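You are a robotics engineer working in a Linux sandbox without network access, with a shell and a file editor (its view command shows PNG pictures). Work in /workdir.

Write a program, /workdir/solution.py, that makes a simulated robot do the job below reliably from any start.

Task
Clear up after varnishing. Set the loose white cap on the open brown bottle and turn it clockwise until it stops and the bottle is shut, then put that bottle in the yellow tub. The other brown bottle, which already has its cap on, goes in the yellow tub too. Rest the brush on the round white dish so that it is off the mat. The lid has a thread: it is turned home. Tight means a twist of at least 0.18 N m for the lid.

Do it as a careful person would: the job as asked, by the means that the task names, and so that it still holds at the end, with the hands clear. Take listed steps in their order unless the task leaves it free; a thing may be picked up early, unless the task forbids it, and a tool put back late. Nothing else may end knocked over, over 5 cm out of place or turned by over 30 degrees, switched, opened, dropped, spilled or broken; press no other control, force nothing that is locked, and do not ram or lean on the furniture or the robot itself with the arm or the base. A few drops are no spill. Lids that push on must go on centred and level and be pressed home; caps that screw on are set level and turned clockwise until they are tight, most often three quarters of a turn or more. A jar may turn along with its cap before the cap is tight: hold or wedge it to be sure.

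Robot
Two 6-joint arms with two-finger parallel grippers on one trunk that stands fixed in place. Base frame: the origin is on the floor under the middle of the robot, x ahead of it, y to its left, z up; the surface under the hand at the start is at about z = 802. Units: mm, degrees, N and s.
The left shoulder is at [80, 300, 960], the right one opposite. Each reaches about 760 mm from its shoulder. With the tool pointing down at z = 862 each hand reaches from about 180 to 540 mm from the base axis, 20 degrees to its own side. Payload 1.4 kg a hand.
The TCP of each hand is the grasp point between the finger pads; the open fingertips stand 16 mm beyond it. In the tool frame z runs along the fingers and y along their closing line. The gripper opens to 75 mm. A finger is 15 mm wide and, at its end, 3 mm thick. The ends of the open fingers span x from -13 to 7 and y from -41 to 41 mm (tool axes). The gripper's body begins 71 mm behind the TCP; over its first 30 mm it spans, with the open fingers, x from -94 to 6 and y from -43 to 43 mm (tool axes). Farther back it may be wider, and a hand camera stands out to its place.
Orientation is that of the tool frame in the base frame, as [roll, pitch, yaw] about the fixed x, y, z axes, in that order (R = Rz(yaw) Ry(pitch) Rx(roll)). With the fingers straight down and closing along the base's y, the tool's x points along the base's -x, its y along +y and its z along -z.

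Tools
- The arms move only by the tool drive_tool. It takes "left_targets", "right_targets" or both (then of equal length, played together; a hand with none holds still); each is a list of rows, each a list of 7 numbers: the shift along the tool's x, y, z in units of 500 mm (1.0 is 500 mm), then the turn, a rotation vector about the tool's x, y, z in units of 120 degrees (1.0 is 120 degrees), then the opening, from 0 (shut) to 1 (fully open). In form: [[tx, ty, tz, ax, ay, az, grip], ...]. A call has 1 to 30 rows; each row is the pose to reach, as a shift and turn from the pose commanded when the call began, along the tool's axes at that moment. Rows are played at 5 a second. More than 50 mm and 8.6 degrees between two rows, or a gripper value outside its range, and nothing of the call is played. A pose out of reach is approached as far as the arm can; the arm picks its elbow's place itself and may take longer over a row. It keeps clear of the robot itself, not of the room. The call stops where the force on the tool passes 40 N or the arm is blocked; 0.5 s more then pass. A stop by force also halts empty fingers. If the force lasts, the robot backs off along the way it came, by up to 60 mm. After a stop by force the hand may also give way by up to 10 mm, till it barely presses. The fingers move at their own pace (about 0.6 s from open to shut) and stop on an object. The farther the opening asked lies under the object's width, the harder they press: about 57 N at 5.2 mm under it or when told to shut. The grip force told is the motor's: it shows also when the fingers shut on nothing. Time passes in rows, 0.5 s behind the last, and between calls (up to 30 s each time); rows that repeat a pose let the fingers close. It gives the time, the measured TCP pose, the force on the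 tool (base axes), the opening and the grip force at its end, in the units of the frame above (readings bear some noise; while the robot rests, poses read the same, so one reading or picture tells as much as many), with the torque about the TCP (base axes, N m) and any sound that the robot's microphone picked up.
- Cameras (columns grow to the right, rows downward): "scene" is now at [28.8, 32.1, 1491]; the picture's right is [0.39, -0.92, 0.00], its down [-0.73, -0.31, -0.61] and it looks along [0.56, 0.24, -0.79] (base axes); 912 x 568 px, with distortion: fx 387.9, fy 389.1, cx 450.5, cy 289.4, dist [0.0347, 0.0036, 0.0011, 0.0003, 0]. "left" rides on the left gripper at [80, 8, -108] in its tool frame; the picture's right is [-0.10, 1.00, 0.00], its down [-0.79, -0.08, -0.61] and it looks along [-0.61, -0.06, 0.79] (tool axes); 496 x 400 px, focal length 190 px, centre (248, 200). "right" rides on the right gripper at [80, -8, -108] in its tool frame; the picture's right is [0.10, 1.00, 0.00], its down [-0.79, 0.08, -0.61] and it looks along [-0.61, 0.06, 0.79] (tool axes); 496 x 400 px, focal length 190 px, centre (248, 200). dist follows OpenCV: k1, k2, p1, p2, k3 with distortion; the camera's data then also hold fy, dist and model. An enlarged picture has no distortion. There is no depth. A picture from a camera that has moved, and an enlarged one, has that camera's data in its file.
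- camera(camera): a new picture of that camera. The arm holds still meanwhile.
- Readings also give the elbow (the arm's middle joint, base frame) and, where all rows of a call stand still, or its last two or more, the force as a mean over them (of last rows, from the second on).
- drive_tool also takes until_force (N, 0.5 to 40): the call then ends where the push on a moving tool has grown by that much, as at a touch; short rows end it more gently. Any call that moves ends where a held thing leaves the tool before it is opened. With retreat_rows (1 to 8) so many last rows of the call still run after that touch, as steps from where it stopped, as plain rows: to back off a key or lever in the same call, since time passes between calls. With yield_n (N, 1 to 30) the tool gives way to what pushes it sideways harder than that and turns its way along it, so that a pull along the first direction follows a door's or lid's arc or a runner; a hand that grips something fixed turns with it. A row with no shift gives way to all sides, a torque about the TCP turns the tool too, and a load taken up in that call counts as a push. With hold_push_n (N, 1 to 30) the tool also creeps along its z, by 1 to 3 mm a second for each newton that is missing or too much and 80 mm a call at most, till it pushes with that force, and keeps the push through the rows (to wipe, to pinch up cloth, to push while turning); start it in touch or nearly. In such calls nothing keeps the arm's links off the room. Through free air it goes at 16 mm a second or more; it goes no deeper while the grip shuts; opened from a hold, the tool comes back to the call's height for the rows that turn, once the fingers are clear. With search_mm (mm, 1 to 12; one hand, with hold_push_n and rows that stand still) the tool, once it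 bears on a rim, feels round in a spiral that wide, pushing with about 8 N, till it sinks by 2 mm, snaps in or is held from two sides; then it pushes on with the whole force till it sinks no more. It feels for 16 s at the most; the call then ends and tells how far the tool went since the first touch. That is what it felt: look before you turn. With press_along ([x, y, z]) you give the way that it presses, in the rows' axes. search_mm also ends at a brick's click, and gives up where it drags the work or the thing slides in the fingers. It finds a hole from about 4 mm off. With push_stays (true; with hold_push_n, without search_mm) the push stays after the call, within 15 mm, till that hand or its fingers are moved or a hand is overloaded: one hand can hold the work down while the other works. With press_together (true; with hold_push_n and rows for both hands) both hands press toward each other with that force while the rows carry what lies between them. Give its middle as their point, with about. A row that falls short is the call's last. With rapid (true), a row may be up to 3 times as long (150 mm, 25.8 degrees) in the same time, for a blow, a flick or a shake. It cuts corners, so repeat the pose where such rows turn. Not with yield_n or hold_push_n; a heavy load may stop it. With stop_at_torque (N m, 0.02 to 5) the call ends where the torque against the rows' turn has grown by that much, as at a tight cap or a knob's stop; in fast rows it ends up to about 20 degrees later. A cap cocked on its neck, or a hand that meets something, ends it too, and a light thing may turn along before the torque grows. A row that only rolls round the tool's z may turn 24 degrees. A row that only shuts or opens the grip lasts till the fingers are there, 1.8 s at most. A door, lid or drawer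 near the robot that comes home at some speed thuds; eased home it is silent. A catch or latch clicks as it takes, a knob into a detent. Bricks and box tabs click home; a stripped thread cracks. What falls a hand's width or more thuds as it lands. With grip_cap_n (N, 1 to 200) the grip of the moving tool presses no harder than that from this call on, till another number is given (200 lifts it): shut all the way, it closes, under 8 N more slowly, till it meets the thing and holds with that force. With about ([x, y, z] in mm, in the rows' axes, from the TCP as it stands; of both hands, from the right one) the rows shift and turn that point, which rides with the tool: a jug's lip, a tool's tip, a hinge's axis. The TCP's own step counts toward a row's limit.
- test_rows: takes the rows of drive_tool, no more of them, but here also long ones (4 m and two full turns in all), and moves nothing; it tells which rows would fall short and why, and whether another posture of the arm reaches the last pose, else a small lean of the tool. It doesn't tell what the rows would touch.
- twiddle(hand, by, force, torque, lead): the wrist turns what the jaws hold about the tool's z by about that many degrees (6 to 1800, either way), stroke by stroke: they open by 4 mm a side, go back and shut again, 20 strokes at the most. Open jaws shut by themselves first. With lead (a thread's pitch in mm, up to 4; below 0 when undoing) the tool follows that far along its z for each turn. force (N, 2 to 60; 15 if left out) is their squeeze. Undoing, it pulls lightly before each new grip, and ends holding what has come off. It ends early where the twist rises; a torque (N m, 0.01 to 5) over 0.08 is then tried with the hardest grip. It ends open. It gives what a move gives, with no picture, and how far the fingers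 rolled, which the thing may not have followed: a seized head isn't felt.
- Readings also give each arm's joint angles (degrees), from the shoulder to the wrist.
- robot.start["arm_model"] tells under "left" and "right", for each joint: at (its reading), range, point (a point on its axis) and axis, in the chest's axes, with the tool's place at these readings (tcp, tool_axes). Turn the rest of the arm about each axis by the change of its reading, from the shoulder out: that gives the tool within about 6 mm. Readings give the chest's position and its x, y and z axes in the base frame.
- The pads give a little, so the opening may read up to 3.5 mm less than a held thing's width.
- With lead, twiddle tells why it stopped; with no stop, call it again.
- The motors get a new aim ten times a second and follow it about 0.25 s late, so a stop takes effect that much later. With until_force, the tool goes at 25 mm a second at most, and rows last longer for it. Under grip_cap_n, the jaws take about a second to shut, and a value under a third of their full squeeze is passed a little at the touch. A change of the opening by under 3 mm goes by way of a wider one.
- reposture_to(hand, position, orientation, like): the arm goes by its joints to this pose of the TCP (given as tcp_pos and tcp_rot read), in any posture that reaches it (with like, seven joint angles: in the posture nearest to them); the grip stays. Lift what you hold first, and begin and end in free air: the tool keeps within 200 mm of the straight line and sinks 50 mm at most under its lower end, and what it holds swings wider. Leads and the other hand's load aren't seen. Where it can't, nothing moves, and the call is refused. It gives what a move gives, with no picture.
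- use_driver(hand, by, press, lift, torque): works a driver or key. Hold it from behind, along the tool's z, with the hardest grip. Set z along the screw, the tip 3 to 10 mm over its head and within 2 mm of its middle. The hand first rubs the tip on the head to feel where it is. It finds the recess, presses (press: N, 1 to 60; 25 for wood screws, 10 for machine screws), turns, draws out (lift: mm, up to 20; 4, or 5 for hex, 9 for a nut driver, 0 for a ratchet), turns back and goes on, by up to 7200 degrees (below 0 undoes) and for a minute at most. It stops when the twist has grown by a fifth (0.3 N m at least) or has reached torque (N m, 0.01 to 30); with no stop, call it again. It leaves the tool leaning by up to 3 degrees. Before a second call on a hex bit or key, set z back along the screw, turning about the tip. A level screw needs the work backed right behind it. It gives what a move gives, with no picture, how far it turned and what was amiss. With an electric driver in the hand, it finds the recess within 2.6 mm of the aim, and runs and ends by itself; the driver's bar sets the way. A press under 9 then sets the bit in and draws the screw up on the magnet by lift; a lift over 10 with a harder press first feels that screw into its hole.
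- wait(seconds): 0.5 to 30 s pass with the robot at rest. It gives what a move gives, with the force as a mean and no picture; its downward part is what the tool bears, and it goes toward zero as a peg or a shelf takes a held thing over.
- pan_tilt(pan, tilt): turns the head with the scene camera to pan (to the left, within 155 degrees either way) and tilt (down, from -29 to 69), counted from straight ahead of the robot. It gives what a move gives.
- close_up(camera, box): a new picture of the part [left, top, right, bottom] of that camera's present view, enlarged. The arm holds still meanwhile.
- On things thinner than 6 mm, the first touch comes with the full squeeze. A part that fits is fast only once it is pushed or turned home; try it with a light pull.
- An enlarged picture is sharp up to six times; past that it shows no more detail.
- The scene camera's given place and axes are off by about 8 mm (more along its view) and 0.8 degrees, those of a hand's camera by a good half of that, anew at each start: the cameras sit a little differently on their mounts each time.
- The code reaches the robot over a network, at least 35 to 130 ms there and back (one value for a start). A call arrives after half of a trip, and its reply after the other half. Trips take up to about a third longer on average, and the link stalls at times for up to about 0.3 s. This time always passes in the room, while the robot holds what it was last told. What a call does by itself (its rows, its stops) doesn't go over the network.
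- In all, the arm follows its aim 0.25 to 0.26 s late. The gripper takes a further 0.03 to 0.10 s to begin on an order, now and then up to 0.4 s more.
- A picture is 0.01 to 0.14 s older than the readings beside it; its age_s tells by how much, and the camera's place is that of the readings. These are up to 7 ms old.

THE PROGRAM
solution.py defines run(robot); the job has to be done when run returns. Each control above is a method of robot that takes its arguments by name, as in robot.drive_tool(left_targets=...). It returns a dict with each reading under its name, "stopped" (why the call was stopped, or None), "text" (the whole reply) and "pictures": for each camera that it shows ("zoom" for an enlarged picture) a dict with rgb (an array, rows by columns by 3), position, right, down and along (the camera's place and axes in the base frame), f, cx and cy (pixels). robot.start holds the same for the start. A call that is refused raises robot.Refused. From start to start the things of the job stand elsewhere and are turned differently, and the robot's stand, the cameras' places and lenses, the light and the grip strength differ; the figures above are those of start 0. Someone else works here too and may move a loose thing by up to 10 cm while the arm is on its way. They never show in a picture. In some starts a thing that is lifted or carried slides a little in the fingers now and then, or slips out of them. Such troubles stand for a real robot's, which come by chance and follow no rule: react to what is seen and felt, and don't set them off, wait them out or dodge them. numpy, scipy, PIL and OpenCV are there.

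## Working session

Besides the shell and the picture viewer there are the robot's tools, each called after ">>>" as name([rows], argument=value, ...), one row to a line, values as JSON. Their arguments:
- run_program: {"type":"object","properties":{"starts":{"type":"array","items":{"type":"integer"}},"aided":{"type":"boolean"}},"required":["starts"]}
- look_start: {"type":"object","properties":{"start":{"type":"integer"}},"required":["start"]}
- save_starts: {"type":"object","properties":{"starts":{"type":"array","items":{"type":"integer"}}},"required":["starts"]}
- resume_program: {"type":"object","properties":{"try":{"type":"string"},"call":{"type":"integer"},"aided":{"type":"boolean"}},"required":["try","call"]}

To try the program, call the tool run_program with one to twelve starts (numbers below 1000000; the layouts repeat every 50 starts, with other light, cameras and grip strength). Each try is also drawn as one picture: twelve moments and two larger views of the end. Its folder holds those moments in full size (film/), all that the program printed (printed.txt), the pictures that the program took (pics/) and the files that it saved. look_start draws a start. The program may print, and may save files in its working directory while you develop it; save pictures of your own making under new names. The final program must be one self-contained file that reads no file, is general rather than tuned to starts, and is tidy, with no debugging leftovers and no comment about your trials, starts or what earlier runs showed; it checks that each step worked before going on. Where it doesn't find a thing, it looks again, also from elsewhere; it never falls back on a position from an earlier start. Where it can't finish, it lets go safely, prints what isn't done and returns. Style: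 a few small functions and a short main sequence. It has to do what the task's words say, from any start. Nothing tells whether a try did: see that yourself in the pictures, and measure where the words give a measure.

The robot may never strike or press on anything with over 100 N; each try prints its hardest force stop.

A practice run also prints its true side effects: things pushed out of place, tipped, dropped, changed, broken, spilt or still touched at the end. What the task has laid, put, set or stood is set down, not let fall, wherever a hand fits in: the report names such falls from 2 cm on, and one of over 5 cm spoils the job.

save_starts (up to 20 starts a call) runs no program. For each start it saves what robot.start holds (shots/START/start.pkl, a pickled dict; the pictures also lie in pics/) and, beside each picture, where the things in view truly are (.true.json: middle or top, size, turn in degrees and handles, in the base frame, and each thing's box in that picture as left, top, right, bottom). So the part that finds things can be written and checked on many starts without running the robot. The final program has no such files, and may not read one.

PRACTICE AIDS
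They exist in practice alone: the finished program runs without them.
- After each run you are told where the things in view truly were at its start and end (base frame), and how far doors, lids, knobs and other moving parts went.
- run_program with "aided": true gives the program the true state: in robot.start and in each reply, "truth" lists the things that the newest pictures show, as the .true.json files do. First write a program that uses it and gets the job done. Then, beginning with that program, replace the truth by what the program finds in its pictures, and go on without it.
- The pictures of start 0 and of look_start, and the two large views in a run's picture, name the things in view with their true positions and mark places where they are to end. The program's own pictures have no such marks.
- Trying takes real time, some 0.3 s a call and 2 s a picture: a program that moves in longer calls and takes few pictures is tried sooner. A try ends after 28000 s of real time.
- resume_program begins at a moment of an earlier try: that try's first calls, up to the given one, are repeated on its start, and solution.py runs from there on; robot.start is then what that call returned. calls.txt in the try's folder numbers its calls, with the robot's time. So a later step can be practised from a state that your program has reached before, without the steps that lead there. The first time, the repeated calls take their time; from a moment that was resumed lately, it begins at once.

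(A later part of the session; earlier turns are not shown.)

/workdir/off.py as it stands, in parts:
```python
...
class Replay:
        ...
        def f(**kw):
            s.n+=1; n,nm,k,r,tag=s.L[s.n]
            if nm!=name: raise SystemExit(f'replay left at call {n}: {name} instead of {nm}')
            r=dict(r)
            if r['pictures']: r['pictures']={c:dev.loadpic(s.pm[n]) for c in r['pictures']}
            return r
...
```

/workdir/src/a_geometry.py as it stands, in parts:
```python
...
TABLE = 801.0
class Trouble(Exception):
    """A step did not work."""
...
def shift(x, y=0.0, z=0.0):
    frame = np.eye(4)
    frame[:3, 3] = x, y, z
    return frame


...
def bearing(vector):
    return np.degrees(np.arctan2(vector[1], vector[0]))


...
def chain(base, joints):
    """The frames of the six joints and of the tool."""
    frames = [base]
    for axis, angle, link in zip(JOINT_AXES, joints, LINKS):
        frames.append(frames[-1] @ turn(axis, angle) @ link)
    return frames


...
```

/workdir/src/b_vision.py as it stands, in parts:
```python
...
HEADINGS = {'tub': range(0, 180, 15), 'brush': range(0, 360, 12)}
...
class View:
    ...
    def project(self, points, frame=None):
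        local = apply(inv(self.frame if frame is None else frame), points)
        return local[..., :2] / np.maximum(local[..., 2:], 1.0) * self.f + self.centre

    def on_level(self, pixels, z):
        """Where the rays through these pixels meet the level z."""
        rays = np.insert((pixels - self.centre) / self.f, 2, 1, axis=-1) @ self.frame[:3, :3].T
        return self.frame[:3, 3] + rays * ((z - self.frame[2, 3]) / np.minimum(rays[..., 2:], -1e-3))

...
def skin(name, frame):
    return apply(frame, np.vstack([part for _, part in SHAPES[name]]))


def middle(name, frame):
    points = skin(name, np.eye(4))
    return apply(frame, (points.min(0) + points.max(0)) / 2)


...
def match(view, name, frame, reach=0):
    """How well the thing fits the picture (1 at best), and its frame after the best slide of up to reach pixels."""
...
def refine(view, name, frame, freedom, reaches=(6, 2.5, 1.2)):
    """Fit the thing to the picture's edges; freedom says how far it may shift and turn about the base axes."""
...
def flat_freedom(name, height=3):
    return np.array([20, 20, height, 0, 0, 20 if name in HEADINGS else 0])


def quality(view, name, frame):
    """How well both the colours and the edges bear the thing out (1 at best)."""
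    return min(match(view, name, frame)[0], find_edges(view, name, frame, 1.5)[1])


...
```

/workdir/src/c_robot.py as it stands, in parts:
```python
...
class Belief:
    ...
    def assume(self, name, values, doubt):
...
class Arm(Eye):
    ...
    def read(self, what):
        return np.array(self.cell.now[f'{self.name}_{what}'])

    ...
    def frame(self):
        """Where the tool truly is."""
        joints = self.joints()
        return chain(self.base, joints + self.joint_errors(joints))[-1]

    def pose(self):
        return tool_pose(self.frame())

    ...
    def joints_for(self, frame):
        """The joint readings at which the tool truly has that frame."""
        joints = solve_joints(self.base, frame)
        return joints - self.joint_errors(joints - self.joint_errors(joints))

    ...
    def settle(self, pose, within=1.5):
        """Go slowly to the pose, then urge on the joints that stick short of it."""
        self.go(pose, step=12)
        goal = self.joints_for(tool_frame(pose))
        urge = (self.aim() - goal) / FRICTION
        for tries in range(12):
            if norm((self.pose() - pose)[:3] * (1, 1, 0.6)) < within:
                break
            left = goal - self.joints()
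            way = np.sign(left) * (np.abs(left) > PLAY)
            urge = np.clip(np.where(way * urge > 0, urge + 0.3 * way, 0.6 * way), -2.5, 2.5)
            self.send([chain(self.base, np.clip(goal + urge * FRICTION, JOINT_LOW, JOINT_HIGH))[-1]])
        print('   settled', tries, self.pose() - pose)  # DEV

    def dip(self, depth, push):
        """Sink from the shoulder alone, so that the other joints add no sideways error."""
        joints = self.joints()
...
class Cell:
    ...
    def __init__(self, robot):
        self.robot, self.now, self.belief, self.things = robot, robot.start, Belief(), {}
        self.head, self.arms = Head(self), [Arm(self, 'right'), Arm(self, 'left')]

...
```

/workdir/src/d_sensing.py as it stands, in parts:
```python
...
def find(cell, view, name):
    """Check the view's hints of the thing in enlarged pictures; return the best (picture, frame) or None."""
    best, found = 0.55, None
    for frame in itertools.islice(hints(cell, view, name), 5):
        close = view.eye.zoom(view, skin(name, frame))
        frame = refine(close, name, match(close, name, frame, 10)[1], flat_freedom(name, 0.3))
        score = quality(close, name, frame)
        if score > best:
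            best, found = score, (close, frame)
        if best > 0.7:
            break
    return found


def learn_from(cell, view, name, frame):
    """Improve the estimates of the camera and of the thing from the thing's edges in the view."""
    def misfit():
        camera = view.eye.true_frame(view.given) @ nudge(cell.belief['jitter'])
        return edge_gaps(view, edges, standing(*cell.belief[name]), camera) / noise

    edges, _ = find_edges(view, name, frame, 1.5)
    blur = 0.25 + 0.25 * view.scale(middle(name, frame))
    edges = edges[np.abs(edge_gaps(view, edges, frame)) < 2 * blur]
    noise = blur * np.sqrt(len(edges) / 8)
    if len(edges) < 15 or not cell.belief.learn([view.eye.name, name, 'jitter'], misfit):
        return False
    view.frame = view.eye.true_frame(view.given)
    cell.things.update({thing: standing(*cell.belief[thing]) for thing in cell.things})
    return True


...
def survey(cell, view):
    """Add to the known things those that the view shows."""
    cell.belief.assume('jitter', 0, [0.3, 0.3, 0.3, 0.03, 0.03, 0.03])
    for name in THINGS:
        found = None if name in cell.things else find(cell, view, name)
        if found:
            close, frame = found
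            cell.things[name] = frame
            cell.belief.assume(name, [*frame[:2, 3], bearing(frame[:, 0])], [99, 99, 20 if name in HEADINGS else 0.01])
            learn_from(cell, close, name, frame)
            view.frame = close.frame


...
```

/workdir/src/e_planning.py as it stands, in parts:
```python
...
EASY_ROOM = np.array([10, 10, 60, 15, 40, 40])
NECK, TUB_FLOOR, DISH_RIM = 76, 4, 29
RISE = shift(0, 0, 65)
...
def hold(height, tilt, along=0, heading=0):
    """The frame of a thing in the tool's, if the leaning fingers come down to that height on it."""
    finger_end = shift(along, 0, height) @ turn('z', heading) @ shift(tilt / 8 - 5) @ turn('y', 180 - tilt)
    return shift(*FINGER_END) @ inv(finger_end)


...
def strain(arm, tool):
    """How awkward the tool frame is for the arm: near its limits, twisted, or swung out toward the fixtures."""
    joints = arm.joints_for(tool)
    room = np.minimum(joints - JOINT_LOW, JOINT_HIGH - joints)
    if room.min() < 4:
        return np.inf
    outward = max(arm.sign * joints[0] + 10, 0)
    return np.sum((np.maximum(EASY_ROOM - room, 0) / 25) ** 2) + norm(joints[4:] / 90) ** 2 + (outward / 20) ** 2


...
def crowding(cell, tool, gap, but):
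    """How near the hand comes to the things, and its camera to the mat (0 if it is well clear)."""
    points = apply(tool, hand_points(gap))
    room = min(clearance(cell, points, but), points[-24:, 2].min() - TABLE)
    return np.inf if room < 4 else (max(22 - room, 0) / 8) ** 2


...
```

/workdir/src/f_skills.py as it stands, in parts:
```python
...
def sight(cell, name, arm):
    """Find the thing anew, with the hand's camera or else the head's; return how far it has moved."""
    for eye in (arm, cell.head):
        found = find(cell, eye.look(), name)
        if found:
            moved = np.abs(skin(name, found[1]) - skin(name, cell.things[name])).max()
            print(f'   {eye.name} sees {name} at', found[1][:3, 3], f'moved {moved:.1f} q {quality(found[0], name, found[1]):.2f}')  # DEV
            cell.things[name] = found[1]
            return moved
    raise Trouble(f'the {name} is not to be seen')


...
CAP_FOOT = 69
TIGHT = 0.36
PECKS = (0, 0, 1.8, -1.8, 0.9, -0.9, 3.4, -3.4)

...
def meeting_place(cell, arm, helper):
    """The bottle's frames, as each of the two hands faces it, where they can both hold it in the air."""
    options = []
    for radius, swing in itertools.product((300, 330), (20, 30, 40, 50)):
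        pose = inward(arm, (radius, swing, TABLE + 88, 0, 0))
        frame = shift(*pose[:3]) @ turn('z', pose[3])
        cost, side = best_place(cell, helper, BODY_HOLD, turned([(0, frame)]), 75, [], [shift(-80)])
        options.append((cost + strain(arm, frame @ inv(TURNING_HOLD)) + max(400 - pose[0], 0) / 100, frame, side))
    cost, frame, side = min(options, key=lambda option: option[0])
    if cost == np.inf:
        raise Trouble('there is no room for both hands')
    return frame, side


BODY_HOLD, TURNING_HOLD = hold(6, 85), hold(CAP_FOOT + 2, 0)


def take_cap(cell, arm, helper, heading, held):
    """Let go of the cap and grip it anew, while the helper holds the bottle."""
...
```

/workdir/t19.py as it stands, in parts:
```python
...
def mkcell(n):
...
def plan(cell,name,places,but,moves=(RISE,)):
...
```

View /workdir/start0/pics/000_scene.png

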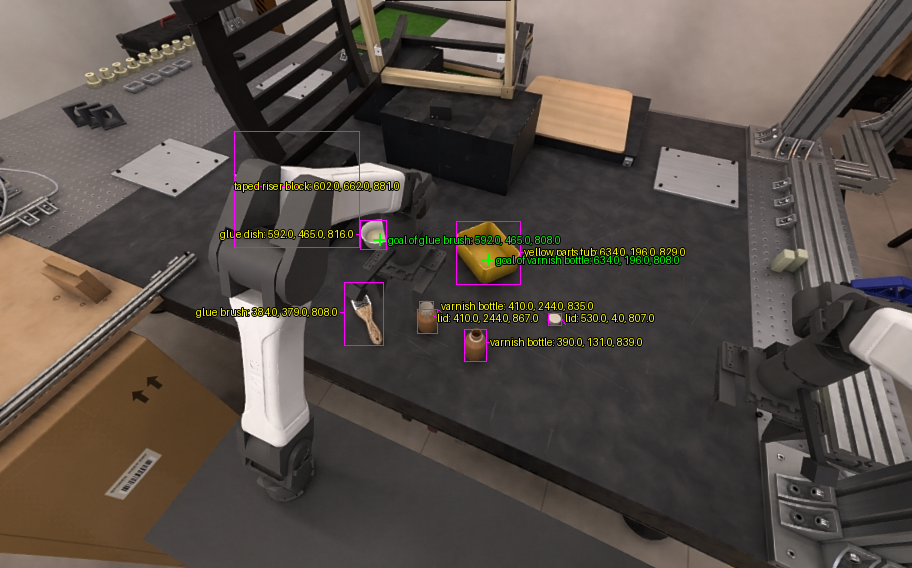

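```bash
cd /workdir && ls runs runs/015_start5 runs/015_start5/pics | head -120; cat runs/015_start5/printed.txt | cut -c1-260 | head -80; nproc
```

```text
runs:
003_start0
004_start2
005_start19
005_start2
005_start7
006_start14
006_start19
006_start2
006_start20
006_start34
006_start7
007_start35
008_start35
009_start35
010_start35
011_start7
012_start7
013_start7
014_start7
015_start5

runs/015_start5:
both.pkl
calls.txt
film
film.png
hanging.pkl
log.pkl
over.pkl
pics
printed.txt
ready.pkl
solution.py

runs/015_start5/pics:
000_left.json
000_left.png
000_right.json
000_right.png
000_scene.json
000_scene.png
010_scene.json
010_scene.png
011_zoom.json
011_zoom.png
012_zoom.json
012_zoom.png
013_zoom.json
013_zoom.png
014_zoom.json
014_zoom.png
015_zoom.json
015_zoom.png
016_zoom.json
016_zoom.png
017_zoom.json
017_zoom.png
022_zoom.json
022_zoom.png
024_zoom.json
024_zoom.png
026_zoom.json
026_zoom.png
029_left.json
029_left.png
030_zoom.json
030_zoom.png
032_left.json
032_left.png
033_zoom.json
033_zoom.png
036_left.json
036_left.png
037_zoom.json
037_zoom.png
039_left.json
039_left.png
047_zoom.json
047_zoom.png
049_right.json
049_right.png
050_zoom.json
050_zoom.png
053_right.json
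053_right.png
054_zoom.json
054_zoom.png
057_right.json
057_right.png
058_zoom.json
058_zoom.png
060_right.json
060_right.png
061_zoom.json
061_zoom.png
067_right.json
067_right.png
068_zoom.json
068_zoom.png
077_right.json
077_right.png
078_zoom.json
078_zoom.png
080_right.json
080_right.png
081_zoom.json
081_zoom.png
086_right.json
086_right.png
087_zoom.json
087_zoom.png
096_right.json
096_right.png
097_zoom.json
097_zoom.png
learned left 4
learned left 1
learned left 3
learned left 1
[-0.15  0.72 -1.43 -2.09  0.03  0.89  0.09 -0.1  -0.16 -8.76 -1.56  5.68 -0.37 -0.24  0.06]
learned right 4
learned right 4
learned right 4
learned right 1
[-0.23  0.06 -0.58 -1.19 -0.55  0.13  0.14 -0.04  0.23  4.84  2.31  3.55  0.02 -0.16  0.04]
{'open bottle': array([ 334.61, -126.67]), 'other bottle': array([361.23,  32.89]), 'dish': array([586.84, 275.49]), 'brush': array([388.4 , 232.31]), 'cap': array([ 480.06, -207.72])}
STATE ready after call 51
   right sees cap at [ 479.04 -207.8   800.98] moved 1.0 q 0.83
   settled 0 [-0.2   0.28  1.31  0.05  0.06]
at cap     t100.8 pose [ 478.71 -207.55  819.67   15.05   10.06] lag [ 0.19  0.84  0.33 -0.37  0.07  0.08] F [-0.2  0.1  1.5] M [-0.04  0.04  0.07] gap 49.9  
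lifted     t104.8 pose [ 477.66 -208.87  915.09   14.95    9.45] lag [ 0.02 -0.92 -0.51  0.26 -0.11  0.05] F [ 1.2  0.2 -1.4] M [-0.01 -0.04  0.04] gap 24.1  
   right sees open bottle at [ 332.29 -123.14  800.97] moved 3.5 q 0.86
STATE over after call 62
   aim: bottle [ 0.09 -0.35  0.02] cap [ 2.64 -0.24  0.03] 0.5625
   settled 0 [-0.15 -0.22  0.69 -0.19 -0.05]
   peck 0 [-0.46  0.21 -0.95]
   aim: bottle [ 0.99 -1.22  0.05] cap [-0.32 -0.06 -0.01] 0.5208333333333334
   settled 4 [-0.45 -0.44  0.34  0.11 -0.05]
   peck 0 [-0.49  1.23 -1.17]
   aim: bottle [-0.18  0.56  0.  ] cap [ 0.22  0.25 -0.  ] 0.6041666666666666
   settled 4 [-0.43 -0.05 -0.79  0.02 -0.15]
   peck 1.8 [-0.13  1.04 -5.38]
pressed    t136.1 pose [ 330.61 -127.6   889.9    74.99    9.52] lag [-0.27  0.36  1.57 -0.93 -0.78 -0.14] F [2.4 1.3 6.2] M [-0.01  0.03  0.  ] gap 24.1  
turned     t146.6 pose [ 325.81 -128.05  889.73  -14.6     9.73] lag [-0.14  0.97  0.47 -0.76 -0.03  0.85] F [-1.6 -1.3  4. ] M [-0.01  0.    0.05] gap 24.1  
hanging    t150.8 pose [ 325.65 -130.31  985.47  -14.66    9.62] lag [-0.12 -0.45 -0.75  0.46 -0.36 -0.22] F [-0.9 -0.6 -2.7] M [ 0.   -0.08  0.02] gap 24.1  
STATE hanging after call 90
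   settled 0 [ 0.15 -0.61 -0.61 -0.12 -0.09]
   settled 11 [-1.32  2.81 33.25 -0.11 -1.13]
helper     t183.7 pose [ 359.69 -181.14  935.41  -25.11   83.87] lag [-0.01  7.62  1.43 -8.75 -0.12  0.12] F [-0.1 -0.4  1.4] M [ 0.05 -0.01 -0.01] gap 74.9  
STATE both after call 111
   settled 0 [ 0.15 -0.28  0.42 -0.37  0.02]
tw6        t196.8 pose [ 368.24 -185.13  974.87   69.33    0.17] lag [-0.09  0.48 -0.17 -0.27  0.41  0.96] F [-3.7 -1.4  0. ] M [0.04 0.06 0.11] gap 24.4  
tw12       t198.2 pose [ 368.48 -184.97  974.74   63.13    0.2 ] lag [-0.08  0.53 -0.23 -0.12  0.41  0.77] F [0.4 0.9 0.7] M [-0.07 -0.01  0.08] gap 24.4  
tw18       t199.7 pose [ 368.4  -185.    974.8    57.53    0.03] lag [-0.27  0.66 -0.41  0.07  0.16  0.98] F [-3.9 -1.3 -0.4] M [0.07 0.01 0.09] gap 24.4  
tw24       t201.1 pose [ 368.85 -184.44  974.57   51.04   -0.06] lag [-0.32  0.47 -0.18 -0.01 -0.03  0.43] F [-4.1 -1.9  0.2] M [ 0.1  -0.03  0.08] gap 24.4  
tw30       t202.5 pose [ 369.01 -184.59  974.26   44.94   -0.06] lag [-0.19  0.4  -0.14 -0.12  0.13  0.47] F [-3.7 -1.7  0.5] M [ 0.04 -0.11  0.08] gap 24.4  
tw36       t203.9 pose [ 369.25 -184.84  974.18   38.94    0.13] lag [-0.19  0.66 -0.47  0.18  0.23  0.46] F [-2.4 -1.1  0.4] M [0.02 0.02 0.11] gap 24.4  
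tw42       t205.3 pose [ 369.41 -184.99  974.07   33.14   -0.09] lag [-0.17  0.47 -0.24  0.22  0.33  0.68] F [-4.7 -0.7  0.5] M [-0.02 -0.08  0.07] gap 24.4  
tw48       t206.8 pose [ 369.35 -185.14  974.5    27.14   -0.02] lag [-0.25  0.13 -0.34  0.19  0.17  0.61] F [-3.6 -1.5 -0.2] M [ 0.04 -0.04  0.11] gap 24.4  
tw54       t208.2 pose [ 369.62 -185.29  974.31   21.24   -0.16] lag [-0.19  0.29 -0.16  0.16  0.14  0.77] F [-5.2 -1.2 -0.3] M [ 0.04 -0.15  0.09] gap 24.4  
tw60       t209.6 pose [ 369.35 -185.55  974.3    15.14    0.18] lag [-0.27 -0.37 -0.04  0.41  0.06  0.59] F [-0.6 -0.3  0.4] M [0.16 0.06 0.08] gap 24.4  
tw66       t211.0 pose [ 369.93 -185.61  974.11    9.14   -0.18] lag [-0.15  0.51 -0.23  0.33 -0.03  0.71] F [-4.6 -1.4 -0.4] M [ 0.04 -0.17  0.04] gap 24.4  
tw72       t212.4 pose [ 370.38 -185.87  974.17    3.25   -0.15] lag [-0.18 -0.84  0.59  0.08  0.13  0.79] F [7.7 3.  3. ] M [ 0.01 -0.11  0.1 ] gap 24.4  
tw78       t213.9 pose [ 370.21 -185.74  974.09   -2.75    0.16] lag [-0.2  -0.44  0.08  0.51  0.02  0.76] F [9.  2.2 2.3] M [0.05 0.07 0.1 ] gap 24.4  
tw84       t215.3 pose [ 370.18 -186.09  974.12   -8.85   -0.23] lag [-0.16 -0.79  0.52  0.37 -0.04  0.71] F [3.  1.4 0.2] M [ 0.07 -0.06  0.08] gap 24.4  
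tw90       t216.7 pose [ 370.8  -185.64  974.04  -14.76    0.17] lag [-0.34 -0.64  0.38  0.34 -0.18  0.63] F [3.2 1.1 1.5] M [0.08 0.03 0.11] gap 24.4  
tw96       t218.2 pose [ 370.77 -185.89  973.99  -20.65   -0.13] lag [-0.32 -0.96  0.78  0.33 -0.36  0.74] F [4.5 0.5 0.5] M [ 0.07 -0.15  0.09] gap 24.4  
tw102      t219.8 pose [ 371.28 -185.98  974.17  -26.95    0.05] lag [-0.15 -0.58  0.34  0.4  -0.1   0.61] F [7.9 3.3 2.2] M [-0.02  0.01  0.02] gap 24.4  
tw108      t221.2 pose [ 370.93 -186.22  973.94  -32.86   -0.06] lag [-0.22 -0.77  0.54  0.44 -0.27  0.64] F [4.4 0.5 1.4] M [ 0.05 -0.1   0.1 ] gap 24.4  
tw114      t222.6 pose [ 371.06 -186.47  973.88  -39.16    0.01] lag [-0.18 -0.62  0.36  0.52 -0.3   0.38] F [5.3 1.5 0.2] M [ 0.04 -0.05  0.12] gap 24.4  
tw120      t224.0 pose [ 370.8  -186.33  973.7   -45.05   -0.32] lag [-0.1  -0.69  0.36  0.52 -0.02  0.57] F [3.6 1.2 1.6] M [-0.06 -0.08  0.11] gap 24.4  
   settled 1 [ 0.01  0.7   1.04 -0.07  0.12]
tw6        t242.3 pose [ 370.03 -183.22  975.14   68.93   -0.13] lag [-0.14  0.49 -0.22 -0.    0.15  0.51] F [-3.6 -2.6 -1.8] M [ 0.18 -0.04  0.09] gap 24.3  
tw12       t243.7 pose [ 370.16 -182.74  974.78   62.93   -0.29] lag [-0.26  0.42 -0.2  -0.07 -0.08  0.38] F [-4.7 -2.   0.5] M [ 0.1  -0.06  0.06] gap 24.3  
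tw18       t245.1 pose [ 370.11 -182.68  974.56   57.13   -0.17] lag [-0.22  0.56 -0.39  0.09 -0.01  0.63] F [-3.7 -1.5  0.6] M [ 0.1  -0.07  0.11] gap 24.3  
tw24       t246.5 pose [ 370.14 -182.52  974.54   50.93   -0.26] lag [-0.35  0.65 -0.52  0.33 -0.    0.3 ] F [ 0.  -0.7  0.7] M [ 0.2  -0.01  0.1 ] gap 24.3  
tw30       t248.0 pose [ 370.12 -183.27  974.31   45.03   -0.35] lag [-0.12  0.56 -0.44  0.13  0.1   0.64] F [-8.3 -3.6 -0.5] M [ 0.07 -0.24  0.05] gap 24.3  
tw36       t249.4 pose [ 370.36 -183.52  974.21   39.44   -0.36] lag [-0.25  0.71 -0.66  0.26  0.11  0.91] F [-4.9 -2.4  1. ] M [ 0.14 -0.11  0.07] gap 24.3  
tw42       t250.8 pose [ 370.93 -183.37  973.9    33.23   -0.58] lag [-0.15  0.37 -0.27  0.08  0.24  0.8 ] F [0.6 0.9 0.5] M [ 0.06 -0.09  0.02] gap 24.3  
tw48       t252.3 pose [ 370.87 -183.32  974.04   27.04   -0.42] lag [-0.27 -0.34 -0.56  0.04  0.07  0.49] F [-0.3 -0.2  0. ] M [0.18 0.02 0.12] gap 24.3  
tw54       t253.7 pose [ 370.73 -183.48  973.67   21.14   -0.46] lag [-0.24  0.55 -0.71  0.46  0.09  0.62] F [-5.3 -1.9 -0.1] M [ 0.12 -0.03  0.13] gap 24.3  
tw60       t255.2 pose [ 370.79 -183.84  974.1    15.04   -0.62] lag [-0.15  0.12 -0.5   0.24  0.38  0.61] F [-7.3 -1.3 -2.6] M [ 0.1  -0.12  0.09] gap 24.3  
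tw66       t256.6 pose [ 371.43 -183.49  974.17    9.25   -0.38] lag [-0.32 -0.63 -0.05  0.11  0.18  0.64] F [3.5 3.1 1.6] M [ 0.05 -0.02  0.09] gap 24.3  
tw72       t258.0 pose [ 371.08 -184.06  974.33    3.55   -0.45] lag [-0.28 -0.55  0.11  0.33  0.12  0.98] F [9.3 2.2 1.9] M [ 0.12 -0.01  0.19] gap 24.3  
tw78       t259.5 pose [ 370.44 -185.22  974.39   -2.05   -0.52] lag [-0.22 -0.42 -0.07  0.19  0.24  1.45] F [-0.5  0.1 -0.5] M [ 0.11 -0.11  0.23] gap 24.3  
tw84       t260.9 pose [ 370.69 -185.47  974.35   -7.65   -0.6 ] lag [-0.31 -0.67  0.27 -0.15  0.08  1.76] F [1.1 1.  0.7] M [ 0.17 -0.13  0.26] gap 24.3  
tw90       t262.5 pose [ 370.94 -185.52  974.31  -12.75   -0.68] lag [-0.4  -0.93  0.63 -0.51 -0.14  2.57] F [3.2 1.  1.9] M [ 0.15 -0.14  0.33] gap 24.3  
tw96       t264.1 pose [ 370.78 -186.18  973.9   -18.35   -0.58] lag [-0.39 -0.89  0.51 -0.36 -0.17  2.97] F [3.  1.4 0.4] M [ 0.18 -0.1   0.39] gap 24.3  
Traceback (most recent call last):
  File "solution.py", line 1148, in run
    shut_bottle(cell)
2
```

```bash
cd /workdir && python3 - <<'P'
import re
def sub(path, old, new):
    s=open(path).read(); assert s.count(old)==1,(path,old,s.count(old)); open(path,'w').write(s.replace(old,new))
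sub('src/d_sensing.py','''        frame = refine(close, name, match(close, name, frame, 10)[1], flat_freedom(name, 0.3))
        score = quality(close, name, frame)
''','''        frame = refine(close, name, match(close, name, frame, 10)[1], flat_freedom(name, 8))
        score = quality(close, name, frame) - max(abs(frame[2, 3] - TABLE) - 25, 0) / 50
''')
sub('src/d_sensing.py','''def learn_from(cell''','''def grounded(view, name, frame):
    """The frame, slid along the line of sight till the thing stands on the mat."""
    centre = middle(name, frame)
    return shift(*view.on_level(view.project(centre), centre[2] - frame[2, 3] + TABLE) - centre) @ frame


def learn_from(cell''')
sub('src/d_sensing.py','''            cell.things[name] = frame
            cell.belief.assume(name, [*frame[:2, 3], bearing(frame[:, 0])], [99, 99, 20 if name in HEADINGS else 0.01])
''','''            cell.things[name] = place = grounded(close, name, frame)
            cell.belief.assume(name, [*place[:2, 3], bearing(place[:, 0])], [99, 99, 20 if name in HEADINGS else 0.01])
''')
sub('src/f_skills.py','''            moved = np.abs(skin(name, found[1]) - skin(name, cell.things[name])).max()
            print(f'   {eye.name} sees {name} at', found[1][:3, 3], f'moved {moved:.1f} q {quality(found[0], name, found[1]):.2f}')  # DEV
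            cell.things[name] = found[1]
''','''            frame = grounded(found[0], name, found[1])
            moved = np.abs(skin(name, frame) - skin(name, cell.things[name])).max()
            print(f'   {eye.name} sees {name} at', frame[:3, 3], f'z {found[1][2, 3]:.1f} moved {moved:.1f} q {quality(found[0], name, found[1]):.2f}')  # DEV
            cell.things[name] = frame
''')
sub('src/e_planning.py','''    if room.min() < 4:
        return np.inf
''','''    wrist = chain(arm.base, joints)[3][:3, 3]
    if room.min() < 4 or (wrist[0] < STAND[0] and wrist[2] < STAND[1]):
        return np.inf
''')
sub('src/e_planning.py','''NECK, TUB''','''STAND = 205, 1015
NECK, TUB''')
sub('src/f_skills.py','''itertools.product((300, 330), (20, 30, 40, 50))''','''itertools.product((300, 330, 360), (-10, 0, 10, 20, 30, 40))''')
s=open('src/f_skills.py').read()
s=s.replace('shift(-80)','BACK').replace('''BODY_HOLD, TURNING_HOLD = hold(6, 85), hold(CAP_FOOT + 2, 0)


''','').replace('''PECKS = (''','''BODY_HOLD, TURNING_HOLD, BACK = hold(20, 85), hold(CAP_FOOT + 2, 0), shift(-55)
PECKS = (''')
open('src/f_skills.py','w').write(s)
sub('src/c_robot.py','''        print('   settled', tries, self.pose() - pose)  # DEV
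''','''        print('   settled', tries, self.pose() - pose)  # DEV
        if norm((self.pose() - pose)[:3]) > 8:
            raise Trouble(f'the {self.name} arm does not get where it should')
''')
sub('src/c_robot.py','''        self.head, self.arms =''','''        self.ground = []
        self.head, self.arms =''')
P
cat > t21.py <<'P'
exec(open('t19.py').read().split("def plan(")[0])
for n in range(40):
    cell=mkcell(n); T=cell.things
    T.pop('cap',None); T.pop('open bottle',None)
    out=f'{n:2d}'
    for arm,helper in (cell.arms,cell.arms[::-1]):
        try:
            t=time.time(); frame,side=meeting_place(cell,arm,helper)
            tool=side@inv(BODY_HOLD)
            out+=f" | {arm.name[0]} {frame[:2,3]} h{bearing(side[:,0]):.0f} strain {strain(arm,frame@inv(TURNING_HOLD)):.1f} {strain(helper,tool):.1f} crowd {crowding(cell,tool,75,[]):.1f} {helper.joints_for(tool).round()} {arm.joints_for(frame@inv(TURNING_HOLD)).round()[1:4]}"
        except Trouble as e: out+=f' | {e}'
    print(out)
P
python3 t21.py
```

```text
 0 | r [ 384.99 -242.7 ] h-65 strain 0.1 0.0 crowd 0.0 [-57.  44.  88. -38.   8.   1.] [23. 63. 93.] | l [384.99 242.7 ] h65 strain 0.1 0.0 crowd 0.0 [ 57.  44.  88. -38.  -8.  -1.] [23. 63. 93.]
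 1 | r [ 384.99 -242.7 ] h-65 strain 0.1 0.0 crowd 0.0 [-57.  44.  88. -38.   8.   1.] [23. 63. 93.] | l [384.99 242.7 ] h65 strain 0.1 0.0 crowd 0.0 [ 57.  44.  88. -38.  -8.  -1.] [23. 63. 93.]
 2 | r [ 384.99 -242.7 ] h-65 strain 0.1 0.0 crowd 0.0 [-57.  44.  88. -38.   8.   1.] [23. 63. 93.] | l [384.99 242.7 ] h65 strain 0.1 0.0 crowd 0.0 [ 57.  44.  88. -38.  -8.  -1.] [23. 63. 93.]
 3 | r [ 384.99 -242.7 ] h-65 strain 0.1 0.0 crowd 0.0 [-57.  44.  88. -38.   8.   1.] [23. 63. 93.] | l [384.99 242.7 ] h65 strain 0.1 0.0 crowd 0.0 [ 57.  44.  88. -38.  -8.  -1.] [23. 63. 93.]
 4 | r [ 384.99 -242.7 ] h-65 strain 0.1 0.0 crowd 0.0 [-57.  44.  88. -38.   8.   1.] [23. 63. 93.] | l [384.99 242.7 ] h65 strain 0.1 0.0 crowd 0.4 [ 57.  44.  88. -38.  -8.  -1.] [23. 63. 93.]
 5 | r [ 384.99 -242.7 ] h-65 strain 0.1 0.0 crowd 0.0 [-57.  44.  88. -38.   8.   1.] [23. 63. 93.] | l [355.44 247.91] h65 strain 0.1 0.0 crowd 0.0 [ 60.  42.  92. -40.  -5.  -0.] [16. 73. 91.]
 6 | r [ 384.99 -242.7 ] h-65 strain 0.1 0.0 crowd 0.0 [-57.  44.  88. -38.   8.   1.] [23. 63. 93.] | l [384.99 242.7 ] h65 strain 0.1 0.0 crowd 0.0 [ 57.  44.  88. -38.  -8.  -1.] [23. 63. 93.]
 7 | r [ 384.99 -242.7 ] h-65 strain 0.1 0.0 crowd 0.0 [-57.  44.  88. -38.   8.   1.] [23. 63. 93.] | l [384.99 242.7 ] h65 strain 0.1 0.0 crowd 0.4 [ 57.  44.  88. -38.  -8.  -1.] [23. 63. 93.]
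 8 | r [ 384.99 -242.7 ] h-65 strain 0.1 0.0 crowd 0.0 [-57.  44.  88. -38.   8.   1.] [23. 63. 93.] | l [384.99 242.7 ] h65 strain 0.1 0.0 crowd 0.0 [ 57.  44.  88. -38.  -8.  -1.] [23. 63. 93.]
 9 | r [ 384.99 -242.7 ] h-65 strain 0.1 0.0 crowd 0.0 [-57.  44.  88. -38.   8.   1.] [23. 63. 93.] | l [384.99 242.7 ] h65 strain 0.1 0.0 crowd 0.0 [ 57.  44.  88. -38.  -8.  -1.] [23. 63. 93.]
10 | r [ 384.99 -242.7 ] h-65 strain 0.1 0.0 crowd 0.0 [-57.  44.  88. -38.   8.   1.] [23. 63. 93.] | l [384.99 242.7 ] h65 strain 0.1 0.0 crowd 0.0 [ 57.  44.  88. -38.  -8.  -1.] [23. 63. 93.]
11 | r [ 384.99 -242.7 ] h-65 strain 0.1 0.0 crowd 0.0 [-57.  44.  88. -38.   8.   1.] [23. 63. 93.] | l [384.99 242.7 ] h65 strain 0.1 0.0 crowd 0.0 [ 57.  44.  88. -38.  -8.  -1.] [23. 63. 93.]
12 | r [ 384.99 -242.7 ] h-65 strain 0.1 0.0 crowd 0.0 [-57.  44.  88. -38.   8.   1.] [23. 63. 93.] | l [384.99 242.7 ] h50 strain 0.1 0.0 crowd 0.0 [ 62.  44.  88. -38.  12.   1.] [23. 63. 93.]
13 | r [ 384.99 -242.7 ] h-65 strain 0.1 0.0 crowd 0.0 [-57.  44.  88. -38.   8.   1.] [23. 63. 93.] | l [384.99 242.7 ] h65 strain 0.1 0.0 crowd 0.0 [ 57.  44.  88. -38.  -8.  -1.] [23. 63. 93.]
14 | r [ 384.99 -242.7 ] h-65 strain 0.1 0.0 crowd 0.0 [-57.  44.  88. -38.   8.   1.] [23. 63. 93.] | l [384.99 242.7 ] h80 strain 0.1 0.1 crowd 0.0 [ 52.  46.  84. -35. -28.  -3.] [23. 63. 93.]
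15 | r [ 384.99 -242.7 ] h-65 strain 0.1 0.0 crowd 0.0 [-57.  44.  88. -38.   8.   1.] [23. 63. 93.] | l [384.99 242.7 ] h65 strain 0.1 0.0 crowd 0.0 [ 57.  44.  88. -38.  -8.  -1.] [23. 63. 93.]
16 | r [ 384.99 -242.7 ] h-65 strain 0.1 0.0 crowd 0.0 [-57.  44.  88. -38.   8.   1.] [23. 63. 93.] | l [384.99 242.7 ] h65 strain 0.1 0.0 crowd 0.0 [ 57.  44.  88. -38.  -8.  -1.] [23. 63. 93.]
17 | r [ 384.99 -242.7 ] h-65 strain 0.1 0.0 crowd 0.0 [-57.  44.  88. -38.   8.   1.] [23. 63. 93.] | l [384.99 242.7 ] h65 strain 0.1 0.0 crowd 0.0 [ 57.  44.  88. -38.  -8.  -1.] [23. 63. 93.]
18 | r [ 384.99 -242.7 ] h-65 strain 0.1 0.0 crowd 0.0 [-57.  44.  88. -38.   8.   1.] [23. 63. 93.] | l [384.99 242.7 ] h65 strain 0.1 0.0 crowd 0.0 [ 57.  44.  88. -38.  -8.  -1.] [23. 63. 93.]
19 | r [ 384.99 -242.7 ] h-65 strain 0.1 0.0 crowd 0.0 [-57.  44.  88. -38.   8.   1.] [23. 63. 93.] | l [384.99 242.7 ] h65 strain 0.1 0.0 crowd 0.0 [ 57.  44.  88. -38.  -8.  -1.] [23. 63. 93.]
20 | r [ 384.99 -242.7 ] h-65 strain 0.1 0.0 crowd 0.0 [-57.  44.  88. -38.   8.   1.] [23. 63. 93.] | l [384.99 242.7 ] h65 strain 0.1 0.0 crowd 0.0 [ 57.  44.  88. -38.  -8.  -1.] [23. 63. 93.]
21 | r [ 384.99 -242.7 ] h-65 strain 0.1 0.0 crowd 0.0 [-57.  44.  88. -38.   8.   1.] [23. 63. 93.] | l [384.99 242.7 ] h50 strain 0.1 0.0 crowd 0.0 [ 62.  44.  88. -38.  12.   1.] [23. 63. 93.]
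22 | r [ 384.99 -242.7 ] h-65 strain 0.1 0.0 crowd 0.0 [-57.  44.  88. -38.   8.   1.] [23. 63. 93.] | l [360. 300.] h60 strain 0.3 0.0 crowd 0.0 [ 65.  50.  76. -32.   5.   0.] [16. 73. 91.]
23 | r [ 384.99 -242.7 ] h-65 strain 0.1 0.0 crowd 0.0 [-57.  44.  88. -38.   8.   1.] [23. 63. 93.] | l [384.99 242.7 ] h65 strain 0.1 0.0 crowd 0.4 [ 57.  44.  88. -38.  -8.  -1.] [23. 63. 93.]
24 | r [ 384.99 -242.7 ] h-65 strain 0.1 0.0 crowd 0.0 [-57.  44.  88. -38.   8.   1.] [23. 63. 93.] | l [384.99 242.7 ] h50 strain 0.1 0.0 crowd 0.0 [ 62.  44.  88. -38.  12.   1.] [23. 63. 93.]
25 | r [ 384.99 -242.7 ] h-65 strain 0.1 0.0 crowd 0.0 [-57.  44.  88. -38.   8.   1.] [23. 63. 93.] | l [384.99 242.7 ] h65 strain 0.1 0.0 crowd 0.0 [ 57.  44.  88. -38.  -8.  -1.] [23. 63. 93.]
26 | r [ 384.99 -242.7 ] h-65 strain 0.1 0.0 crowd 0.0 [-57.  44.  88. -38.   8.   1.] [23. 63. 93.] | l [384.99 242.7 ] h65 strain 0.1 0.0 crowd 0.0 [ 57.  44.  88. -38.  -8.  -1.] [23. 63. 93.]
27 | r [ 384.99 -242.7 ] h-65 strain 0.1 0.0 crowd 0.0 [-57.  44.  88. -38.   8.   1.] [23. 63. 93.] | l [384.99 242.7 ] h65 strain 0.1 0.0 crowd 0.0 [ 57.  44.  88. -38.  -8.  -1.] [23. 63. 93.]
28 | r [ 384.99 -242.7 ] h-65 strain 0.1 0.0 crowd 0.0 [-57.  44.  88. -38.   8.   1.] [23. 63. 93.] | l [384.99 242.7 ] h65 strain 0.1 0.0 crowd 0.0 [ 57.  44.  88. -38.  -8.  -1.] [23. 63. 93.]
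29 | r [ 384.99 -242.7 ] h-65 strain 0.1 0.0 crowd 0.0 [-57.  44.  88. -38.   8.   1.] [23. 63. 93.] | l [384.99 242.7 ] h65 strain 0.1 0.0 crowd 0.0 [ 57.  44.  88. -38.  -8.  -1.] [23. 63. 93.]
30 | r [ 384.99 -242.7 ] h-65 strain 0.1 0.0 crowd 0.0 [-57.  44.  88. -38.   8.   1.] [23. 63. 93.] | l [384.99 242.7 ] h50 strain 0.1 0.0 crowd 0.0 [ 62.  44.  88. -38.  12.   1.] [23. 63. 93.]
31 | r [ 384.99 -242.7 ] h-65 strain 0.1 0.0 crowd 0.0 [-57.  44.  88. -38.   8.   1.] [23. 63. 93.] | l [384.99 242.7 ] h65 strain 0.1 0.0 crowd 0.0 [ 57.  44.  88. -38.  -8.  -1.] [23. 63. 93.]
32 | r [ 384.99 -242.7 ] h-65 strain 0.1 0.0 crowd 0.0 [-57.  44.  88. -38.   8.   1.] [23. 63. 93.] | l [384.99 242.7 ] h65 strain 0.1 0.0 crowd 0.0 [ 57.  44.  88. -38.  -8.  -1.] [23. 63. 93.]
33 | r [ 384.99 -242.7 ] h-65 strain 0.1 0.0 crowd 0.0 [-57.  44.  88. -38.   8.   1.] [23. 63. 93.] | l [384.99 242.7 ] h50 strain 0.1 0.0 crowd 0.0 [ 62.  44.  88. -38.  12.   1.] [23. 63. 93.]
34 | r [ 384.99 -242.7 ] h-65 strain 0.1 0.0 crowd 0.0 [-57.  44.  88. -38.   8.   1.] [23. 63. 93.] | l [384.99 242.7 ] h50 strain 0.1 0.0 crowd 0.0 [ 62.  44.  88. -38.  12.   1.] [23. 63. 93.]
35 | r [ 384.99 -242.7 ] h-65 strain 0.1 0.0 crowd 0.0 [-57.  44.  88. -38.   8.   1.] [23. 63. 93.] | l [384.99 242.7 ] h95 strain 0.1 0.3 crowd 0.0 [ 48.  50.  74. -28. -47.  -5.] [23. 63. 93.]
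36 | r [ 384.99 -242.7 ] h-65 strain 0.1 0.0 crowd 0.0 [-57.  44.  88. -38.   8.   1.] [23. 63. 93.] | l [384.99 242.7 ] h50 strain 0.1 0.0 crowd 0.0 [ 62.  44.  88. -38.  12.   1.] [23. 63. 93.]
37 | r [ 384.99 -242.7 ] h-65 strain 0.1 0.0 crowd 0.0 [-57.  44.  88. -38.   8.   1.] [23. 63. 93.] | l [384.99 242.7 ] h95 strain 0.1 0.3 crowd 0.0 [ 48.  50.  74. -28. -47.  -5.] [23. 63. 93.]
38 | r [ 384.99 -242.7 ] h-65 strain 0.1 0.0 crowd 0.0 [-57.  44.  88. -38.   8.   1.] [23. 63. 93.] | l [390. 300.] h75 strain 0.4 0.0 crowd 0.0 [ 57.  54.  68. -28. -18.  -2.] [23. 63. 93.]
39 | r [ 384.99 -242.7 ] h-65 strain 0.1 0.0 crowd 0.0 [-57.  44.  88. -38.   8.   1.] [23. 63. 93.] | l [384.99 242.7 ] h65 strain 0.1 0.0 crowd 0.0 [ 57.  44.  88. -38.  -8.  -1.] [23. 63. 93.]
```

```bash
cd /workdir && cat > t22.py <<'P'
exec(open('t19.py').read().split("def plan(")[0])
for n in range(40):
    cell=mkcell(n); T=cell.things; tr=cell.tr
    sp=[v for k,v in tr.items() if 'spacer' in k]
    ri=[v for k,v in tr.items() if 'riser' in k]
    xy=np.array([f[:2,3] for f in T.values()])
    out=f'{n:2d} things x {xy[:,0].min():.0f}..{xy[:,0].max():.0f} y {xy[:,1].min():.0f}..{xy[:,1].max():.0f} mean {xy.mean(0).round()} open {T["open bottle"][:2,3].round()} cap {T["cap"][:2,3].round() if "cap" in T else None}'
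    if sp: c=sp[0]['centre']; out+=f' | edge {c[0]-310:.0f} post front {c[0]-235:.0f} inner {c[1]-14:.0f} yaw {sp[0]["yaw"]}'
    if ri: out+=f' | riser {ri[0]["centre"]} {ri[0]["size"]}'
    print(out)
print(list(tr))
P
python3 t22.py
```

```text
 0 things x 384..634 y 4..465 mean [490. 236.] open [390. 131.] cap [530.   4.] | riser [602.0, 662.0, 881.0] [200.0, 185.0, 160.0]
 1 things x 476..789 y -210..307 mean [616.  71.] open [527. -55.] cap [ 670. -210.] | edge 310 post front 385 inner -500 yaw -90.0 | riser [652.0, 612.0, 881.0] [200.0, 185.0, 160.0]
 2 things x 437..728 y -154..237 mean [548.  54.] open [ 457. -110.] cap [ 580. -154.] | edge 310 post front 385 inner -500 yaw -90.0 | riser [652.0, 612.0, 881.0] [200.0, 185.0, 160.0]
 3 things x 485..714 y -260..217 mean [584.  -8.] open [ 485. -122.] cap [ 611. -260.] | riser [752.0, 562.0, 881.0] [200.0, 185.0, 160.0]
 4 things x 342..660 y -124..297 mean [497. 104.] open [450.  44.] cap [ 530. -124.] | edge 260 post front 335 inner -500 yaw -90.0 | riser [602.0, 612.0, 881.0] [200.0, 185.0, 160.0]
 5 things x 326..576 y -210..272 mean [438.  43.] open [ 326. -129.] cap [ 472. -210.] | edge 260 post front 335 inner -500 yaw -90.0 | riser [602.0, 612.0, 881.0] [200.0, 185.0, 160.0]
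 6 things x 460..649 y -289..232 mean [559. -30.] open [ 537. -171.] cap [ 580. -289.] | edge 310 post front 385 inner -500 yaw -90.0 | riser [652.0, 612.0, 881.0] [200.0, 185.0, 160.0]
 7 things x 355..697 y -210..232 mean [529.  46.] open [448. -33.] cap [ 569. -210.] | edge 260 post front 335 inner -500 yaw -90.0 | riser [602.0, 612.0, 881.0] [200.0, 185.0, 160.0]
 8 things x 400..649 y -126..366 mean [514. 112.] open [457. -69.] cap [ 530. -126.] | edge 260 post front 335 inner -550 yaw -90.0 | riser [602.0, 562.0, 881.0] [200.0, 185.0, 160.0]
 9 things x 419..673 y -260..250 mean [539. -12.] open [ 445. -148.] cap [ 599. -260.] | edge 260 post front 335 inner -550 yaw -90.0 | riser [602.0, 562.0, 881.0] [200.0, 185.0, 160.0]
10 things x 384..638 y -215..201 mean [501.   9.] open [ 442. -196.] cap [ 530. -215.] | edge 260 post front 335 inner -550 yaw -90.0 | riser [602.0, 562.0, 881.0] [200.0, 185.0, 160.0]
11 things x 449..714 y -218..292 mean [566.  16.] open [ 449. -213.] cap [ 630. -218.] | edge 360 post front 435 inner -400 yaw -90.0
12 things x 382..654 y -243..214 mean [538.  -2.] open [ 520. -136.] cap [ 580. -243.] | edge 310 post front 385 inner -500 yaw -90.0 | riser [652.0, 612.0, 881.0] [200.0, 185.0, 160.0]
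13 things x 419..703 y -160..441 mean [557. 105.] open [445. -68.] cap [ 635. -160.] | riser [602.0, 662.0, 881.0] [200.0, 185.0, 160.0]
14 things x 389..725 y -240..347 mean [533.   6.] open [ 471. -218.] cap [ 580. -240.] | edge 310 post front 385 inner -350 yaw -90.0
15 things x 448..754 y -210..262 mean [570.  27.] open [ 452. -131.] cap [ 637. -210.] | edge 210 post front 285 inner -500 yaw -90.0 | riser [552.0, 612.0, 881.0] [200.0, 185.0, 160.0]
16 things x 410..588 y -27..466 mean [488. 186.] open [426.  -7.] cap [530. -27.] | edge 260 post front 335 inner -500 yaw -90.0 | riser [602.0, 612.0, 881.0] [200.0, 185.0, 160.0]
17 things x 418..707 y -245..214 mean [536.  -4.] open [ 418. -245.] cap [ 558. -210.] | edge 360 post front 435 inner -500 yaw -90.0 | riser [702.0, 612.0, 881.0] [200.0, 185.0, 160.0]
18 things x 401..613 y -94..349 mean [480. 124.] open [411.  24.] cap [530. -94.] | edge 260 post front 335 inner -500 yaw -90.0 | riser [602.0, 612.0, 881.0] [200.0, 185.0, 160.0]
19 things x 410..730 y -160..275 mean [555.  60.] open [457. -78.] cap [ 587. -160.] | edge 210 post front 285 inner -450 yaw -90.0 | riser [552.0, 662.0, 881.0] [200.0, 185.0, 160.0]
20 things x 446..698 y -404..209 mean [ 537. -136.] open [ 476. -404.] cap [ 580. -367.] | edge 310 post front 385 inner -550 yaw -90.0 | riser [652.0, 562.0, 881.0] [200.0, 185.0, 160.0]
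21 things x 372..608 y -252..291 mean [474.  11.] open [ 415. -252.] cap [ 492. -210.] | riser [652.0, 612.0, 881.0] [200.0, 185.0, 160.0]
22 things x 374..673 y -251..227 mean [493.  -5.] open [405. -76.] cap [ 530. -251.] | edge 260 post front 335 inner -500 yaw -90.0 | riser [602.0, 612.0, 881.0] [200.0, 185.0, 160.0]
23 things x 347..644 y -260..231 mean [486. -27.] open [ 347. -121.] cap [ 537. -260.] | edge 310 post front 385 inner -550 yaw -90.0 | riser [652.0, 562.0, 881.0] [200.0, 185.0, 160.0]
24 things x 349..637 y -290..90 mean [463. -94.] open [ 397. -290.] cap None | edge 260 post front 335 inner -500 yaw -90.0 | riser [602.0, 612.0, 881.0] [200.0, 185.0, 160.0]
25 things x 427..736 y -260..302 mean [541. -11.] open [ 427. -125.] cap [ 588. -260.] | edge 210 post front 285 inner -550 yaw -90.0 | riser [552.0, 562.0, 881.0] [200.0, 185.0, 160.0]
26 things x 460..683 y -398..72 mean [ 551. -169.] open [ 519. -297.] cap [ 580. -398.] | edge 310 post front 385 inner -500 yaw -90.0 | riser [652.0, 612.0, 881.0] [200.0, 185.0, 160.0]
27 things x 337..597 y -166..285 mean [467.  55.] open [337. -92.] cap [ 530. -166.] | edge 260 post front 335 inner -500 yaw -90.0 | riser [602.0, 612.0, 881.0] [200.0, 185.0, 160.0]
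28 things x 410..650 y -298..123 mean [519. -72.] open [ 421. -222.] cap [ 530. -298.] | edge 260 post front 335 inner -550 yaw -90.0 | riser [602.0, 562.0, 881.0] [200.0, 185.0, 160.0]
29 things x 453..662 y -58..365 mean [547. 158.] open [453.   2.] cap [580. -58.] | edge 310 post front 385 inner -500 yaw -90.0 | riser [652.0, 612.0, 881.0] [200.0, 185.0, 160.0]
30 things x 408..610 y -317..224 mean [493. -53.] open [ 408. -218.] cap [ 530. -317.] | edge 260 post front 335 inner -500 yaw -90.0 | riser [602.0, 612.0, 881.0] [200.0, 185.0, 160.0]
31 things x 458..683 y -200..247 mean [581.  33.] open [ 507. -200.] cap [ 652. -160.] | edge 260 post front 335 inner -450 yaw -90.0 | riser [602.0, 662.0, 881.0] [200.0, 185.0, 160.0]
32 things x 410..619 y -88..394 mean [519. 165.] open [495. 120.] cap [530. -88.] | edge 260 post front 335 inner -450 yaw -90.0 | riser [602.0, 662.0, 881.0] [200.0, 185.0, 160.0]
33 things x 326..660 y -210..321 mean [459.  64.] open [326. -81.] cap [ 527. -210.] | edge 210 post front 285 inner -500 yaw -90.0 | riser [552.0, 612.0, 881.0] [200.0, 185.0, 160.0]
34 things x 279..610 y -238..241 mean [462.  -1.] open [ 279. -135.] cap [ 480. -238.] | edge 210 post front 285 inner -650 yaw -90.0 | riser [552.0, 462.0, 881.0] [200.0, 185.0, 160.0]
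35 things x 278..553 y -210..255 mean [410.  15.] open [ 420. -146.] cap [ 403. -210.] | edge 210 post front 285 inner -500 yaw -90.0 | riser [552.0, 612.0, 881.0] [200.0, 185.0, 160.0]
36 things x 368..629 y -351..119 mean [ 511. -128.] open [ 457. -222.] cap [ 580. -351.] | edge 310 post front 385 inner -450 yaw -90.0 | riser [652.0, 662.0, 881.0] [200.0, 185.0, 160.0]
37 things x 278..564 y -198..258 mean [415.  43.] open [ 346. -198.] cap [ 449. -160.] | edge 260 post front 335 inner -450 yaw -90.0 | riser [602.0, 662.0, 881.0] [200.0, 185.0, 160.0]
38 things x 278..490 y -257..249 mean [418. -35.] open [ 428. -234.] cap [ 480. -257.] | edge 210 post front 285 inner -450 yaw -90.0 | riser [552.0, 662.0, 881.0] [200.0, 185.0, 160.0]
39 things x 434..799 y -360..236 mean [ 602. -102.] open [ 587. -280.] cap [ 647. -360.] | edge 210 post front 285 inner -650 yaw -90.0 | riser [552.0, 462.0, 881.0] [200.0, 185.0, 160.0]
['open', 'tub', 'shut', 'brush', 'dish', 'lid2', 'cap', 'taped riser block', 'short stop block', 'long spacer block']
```

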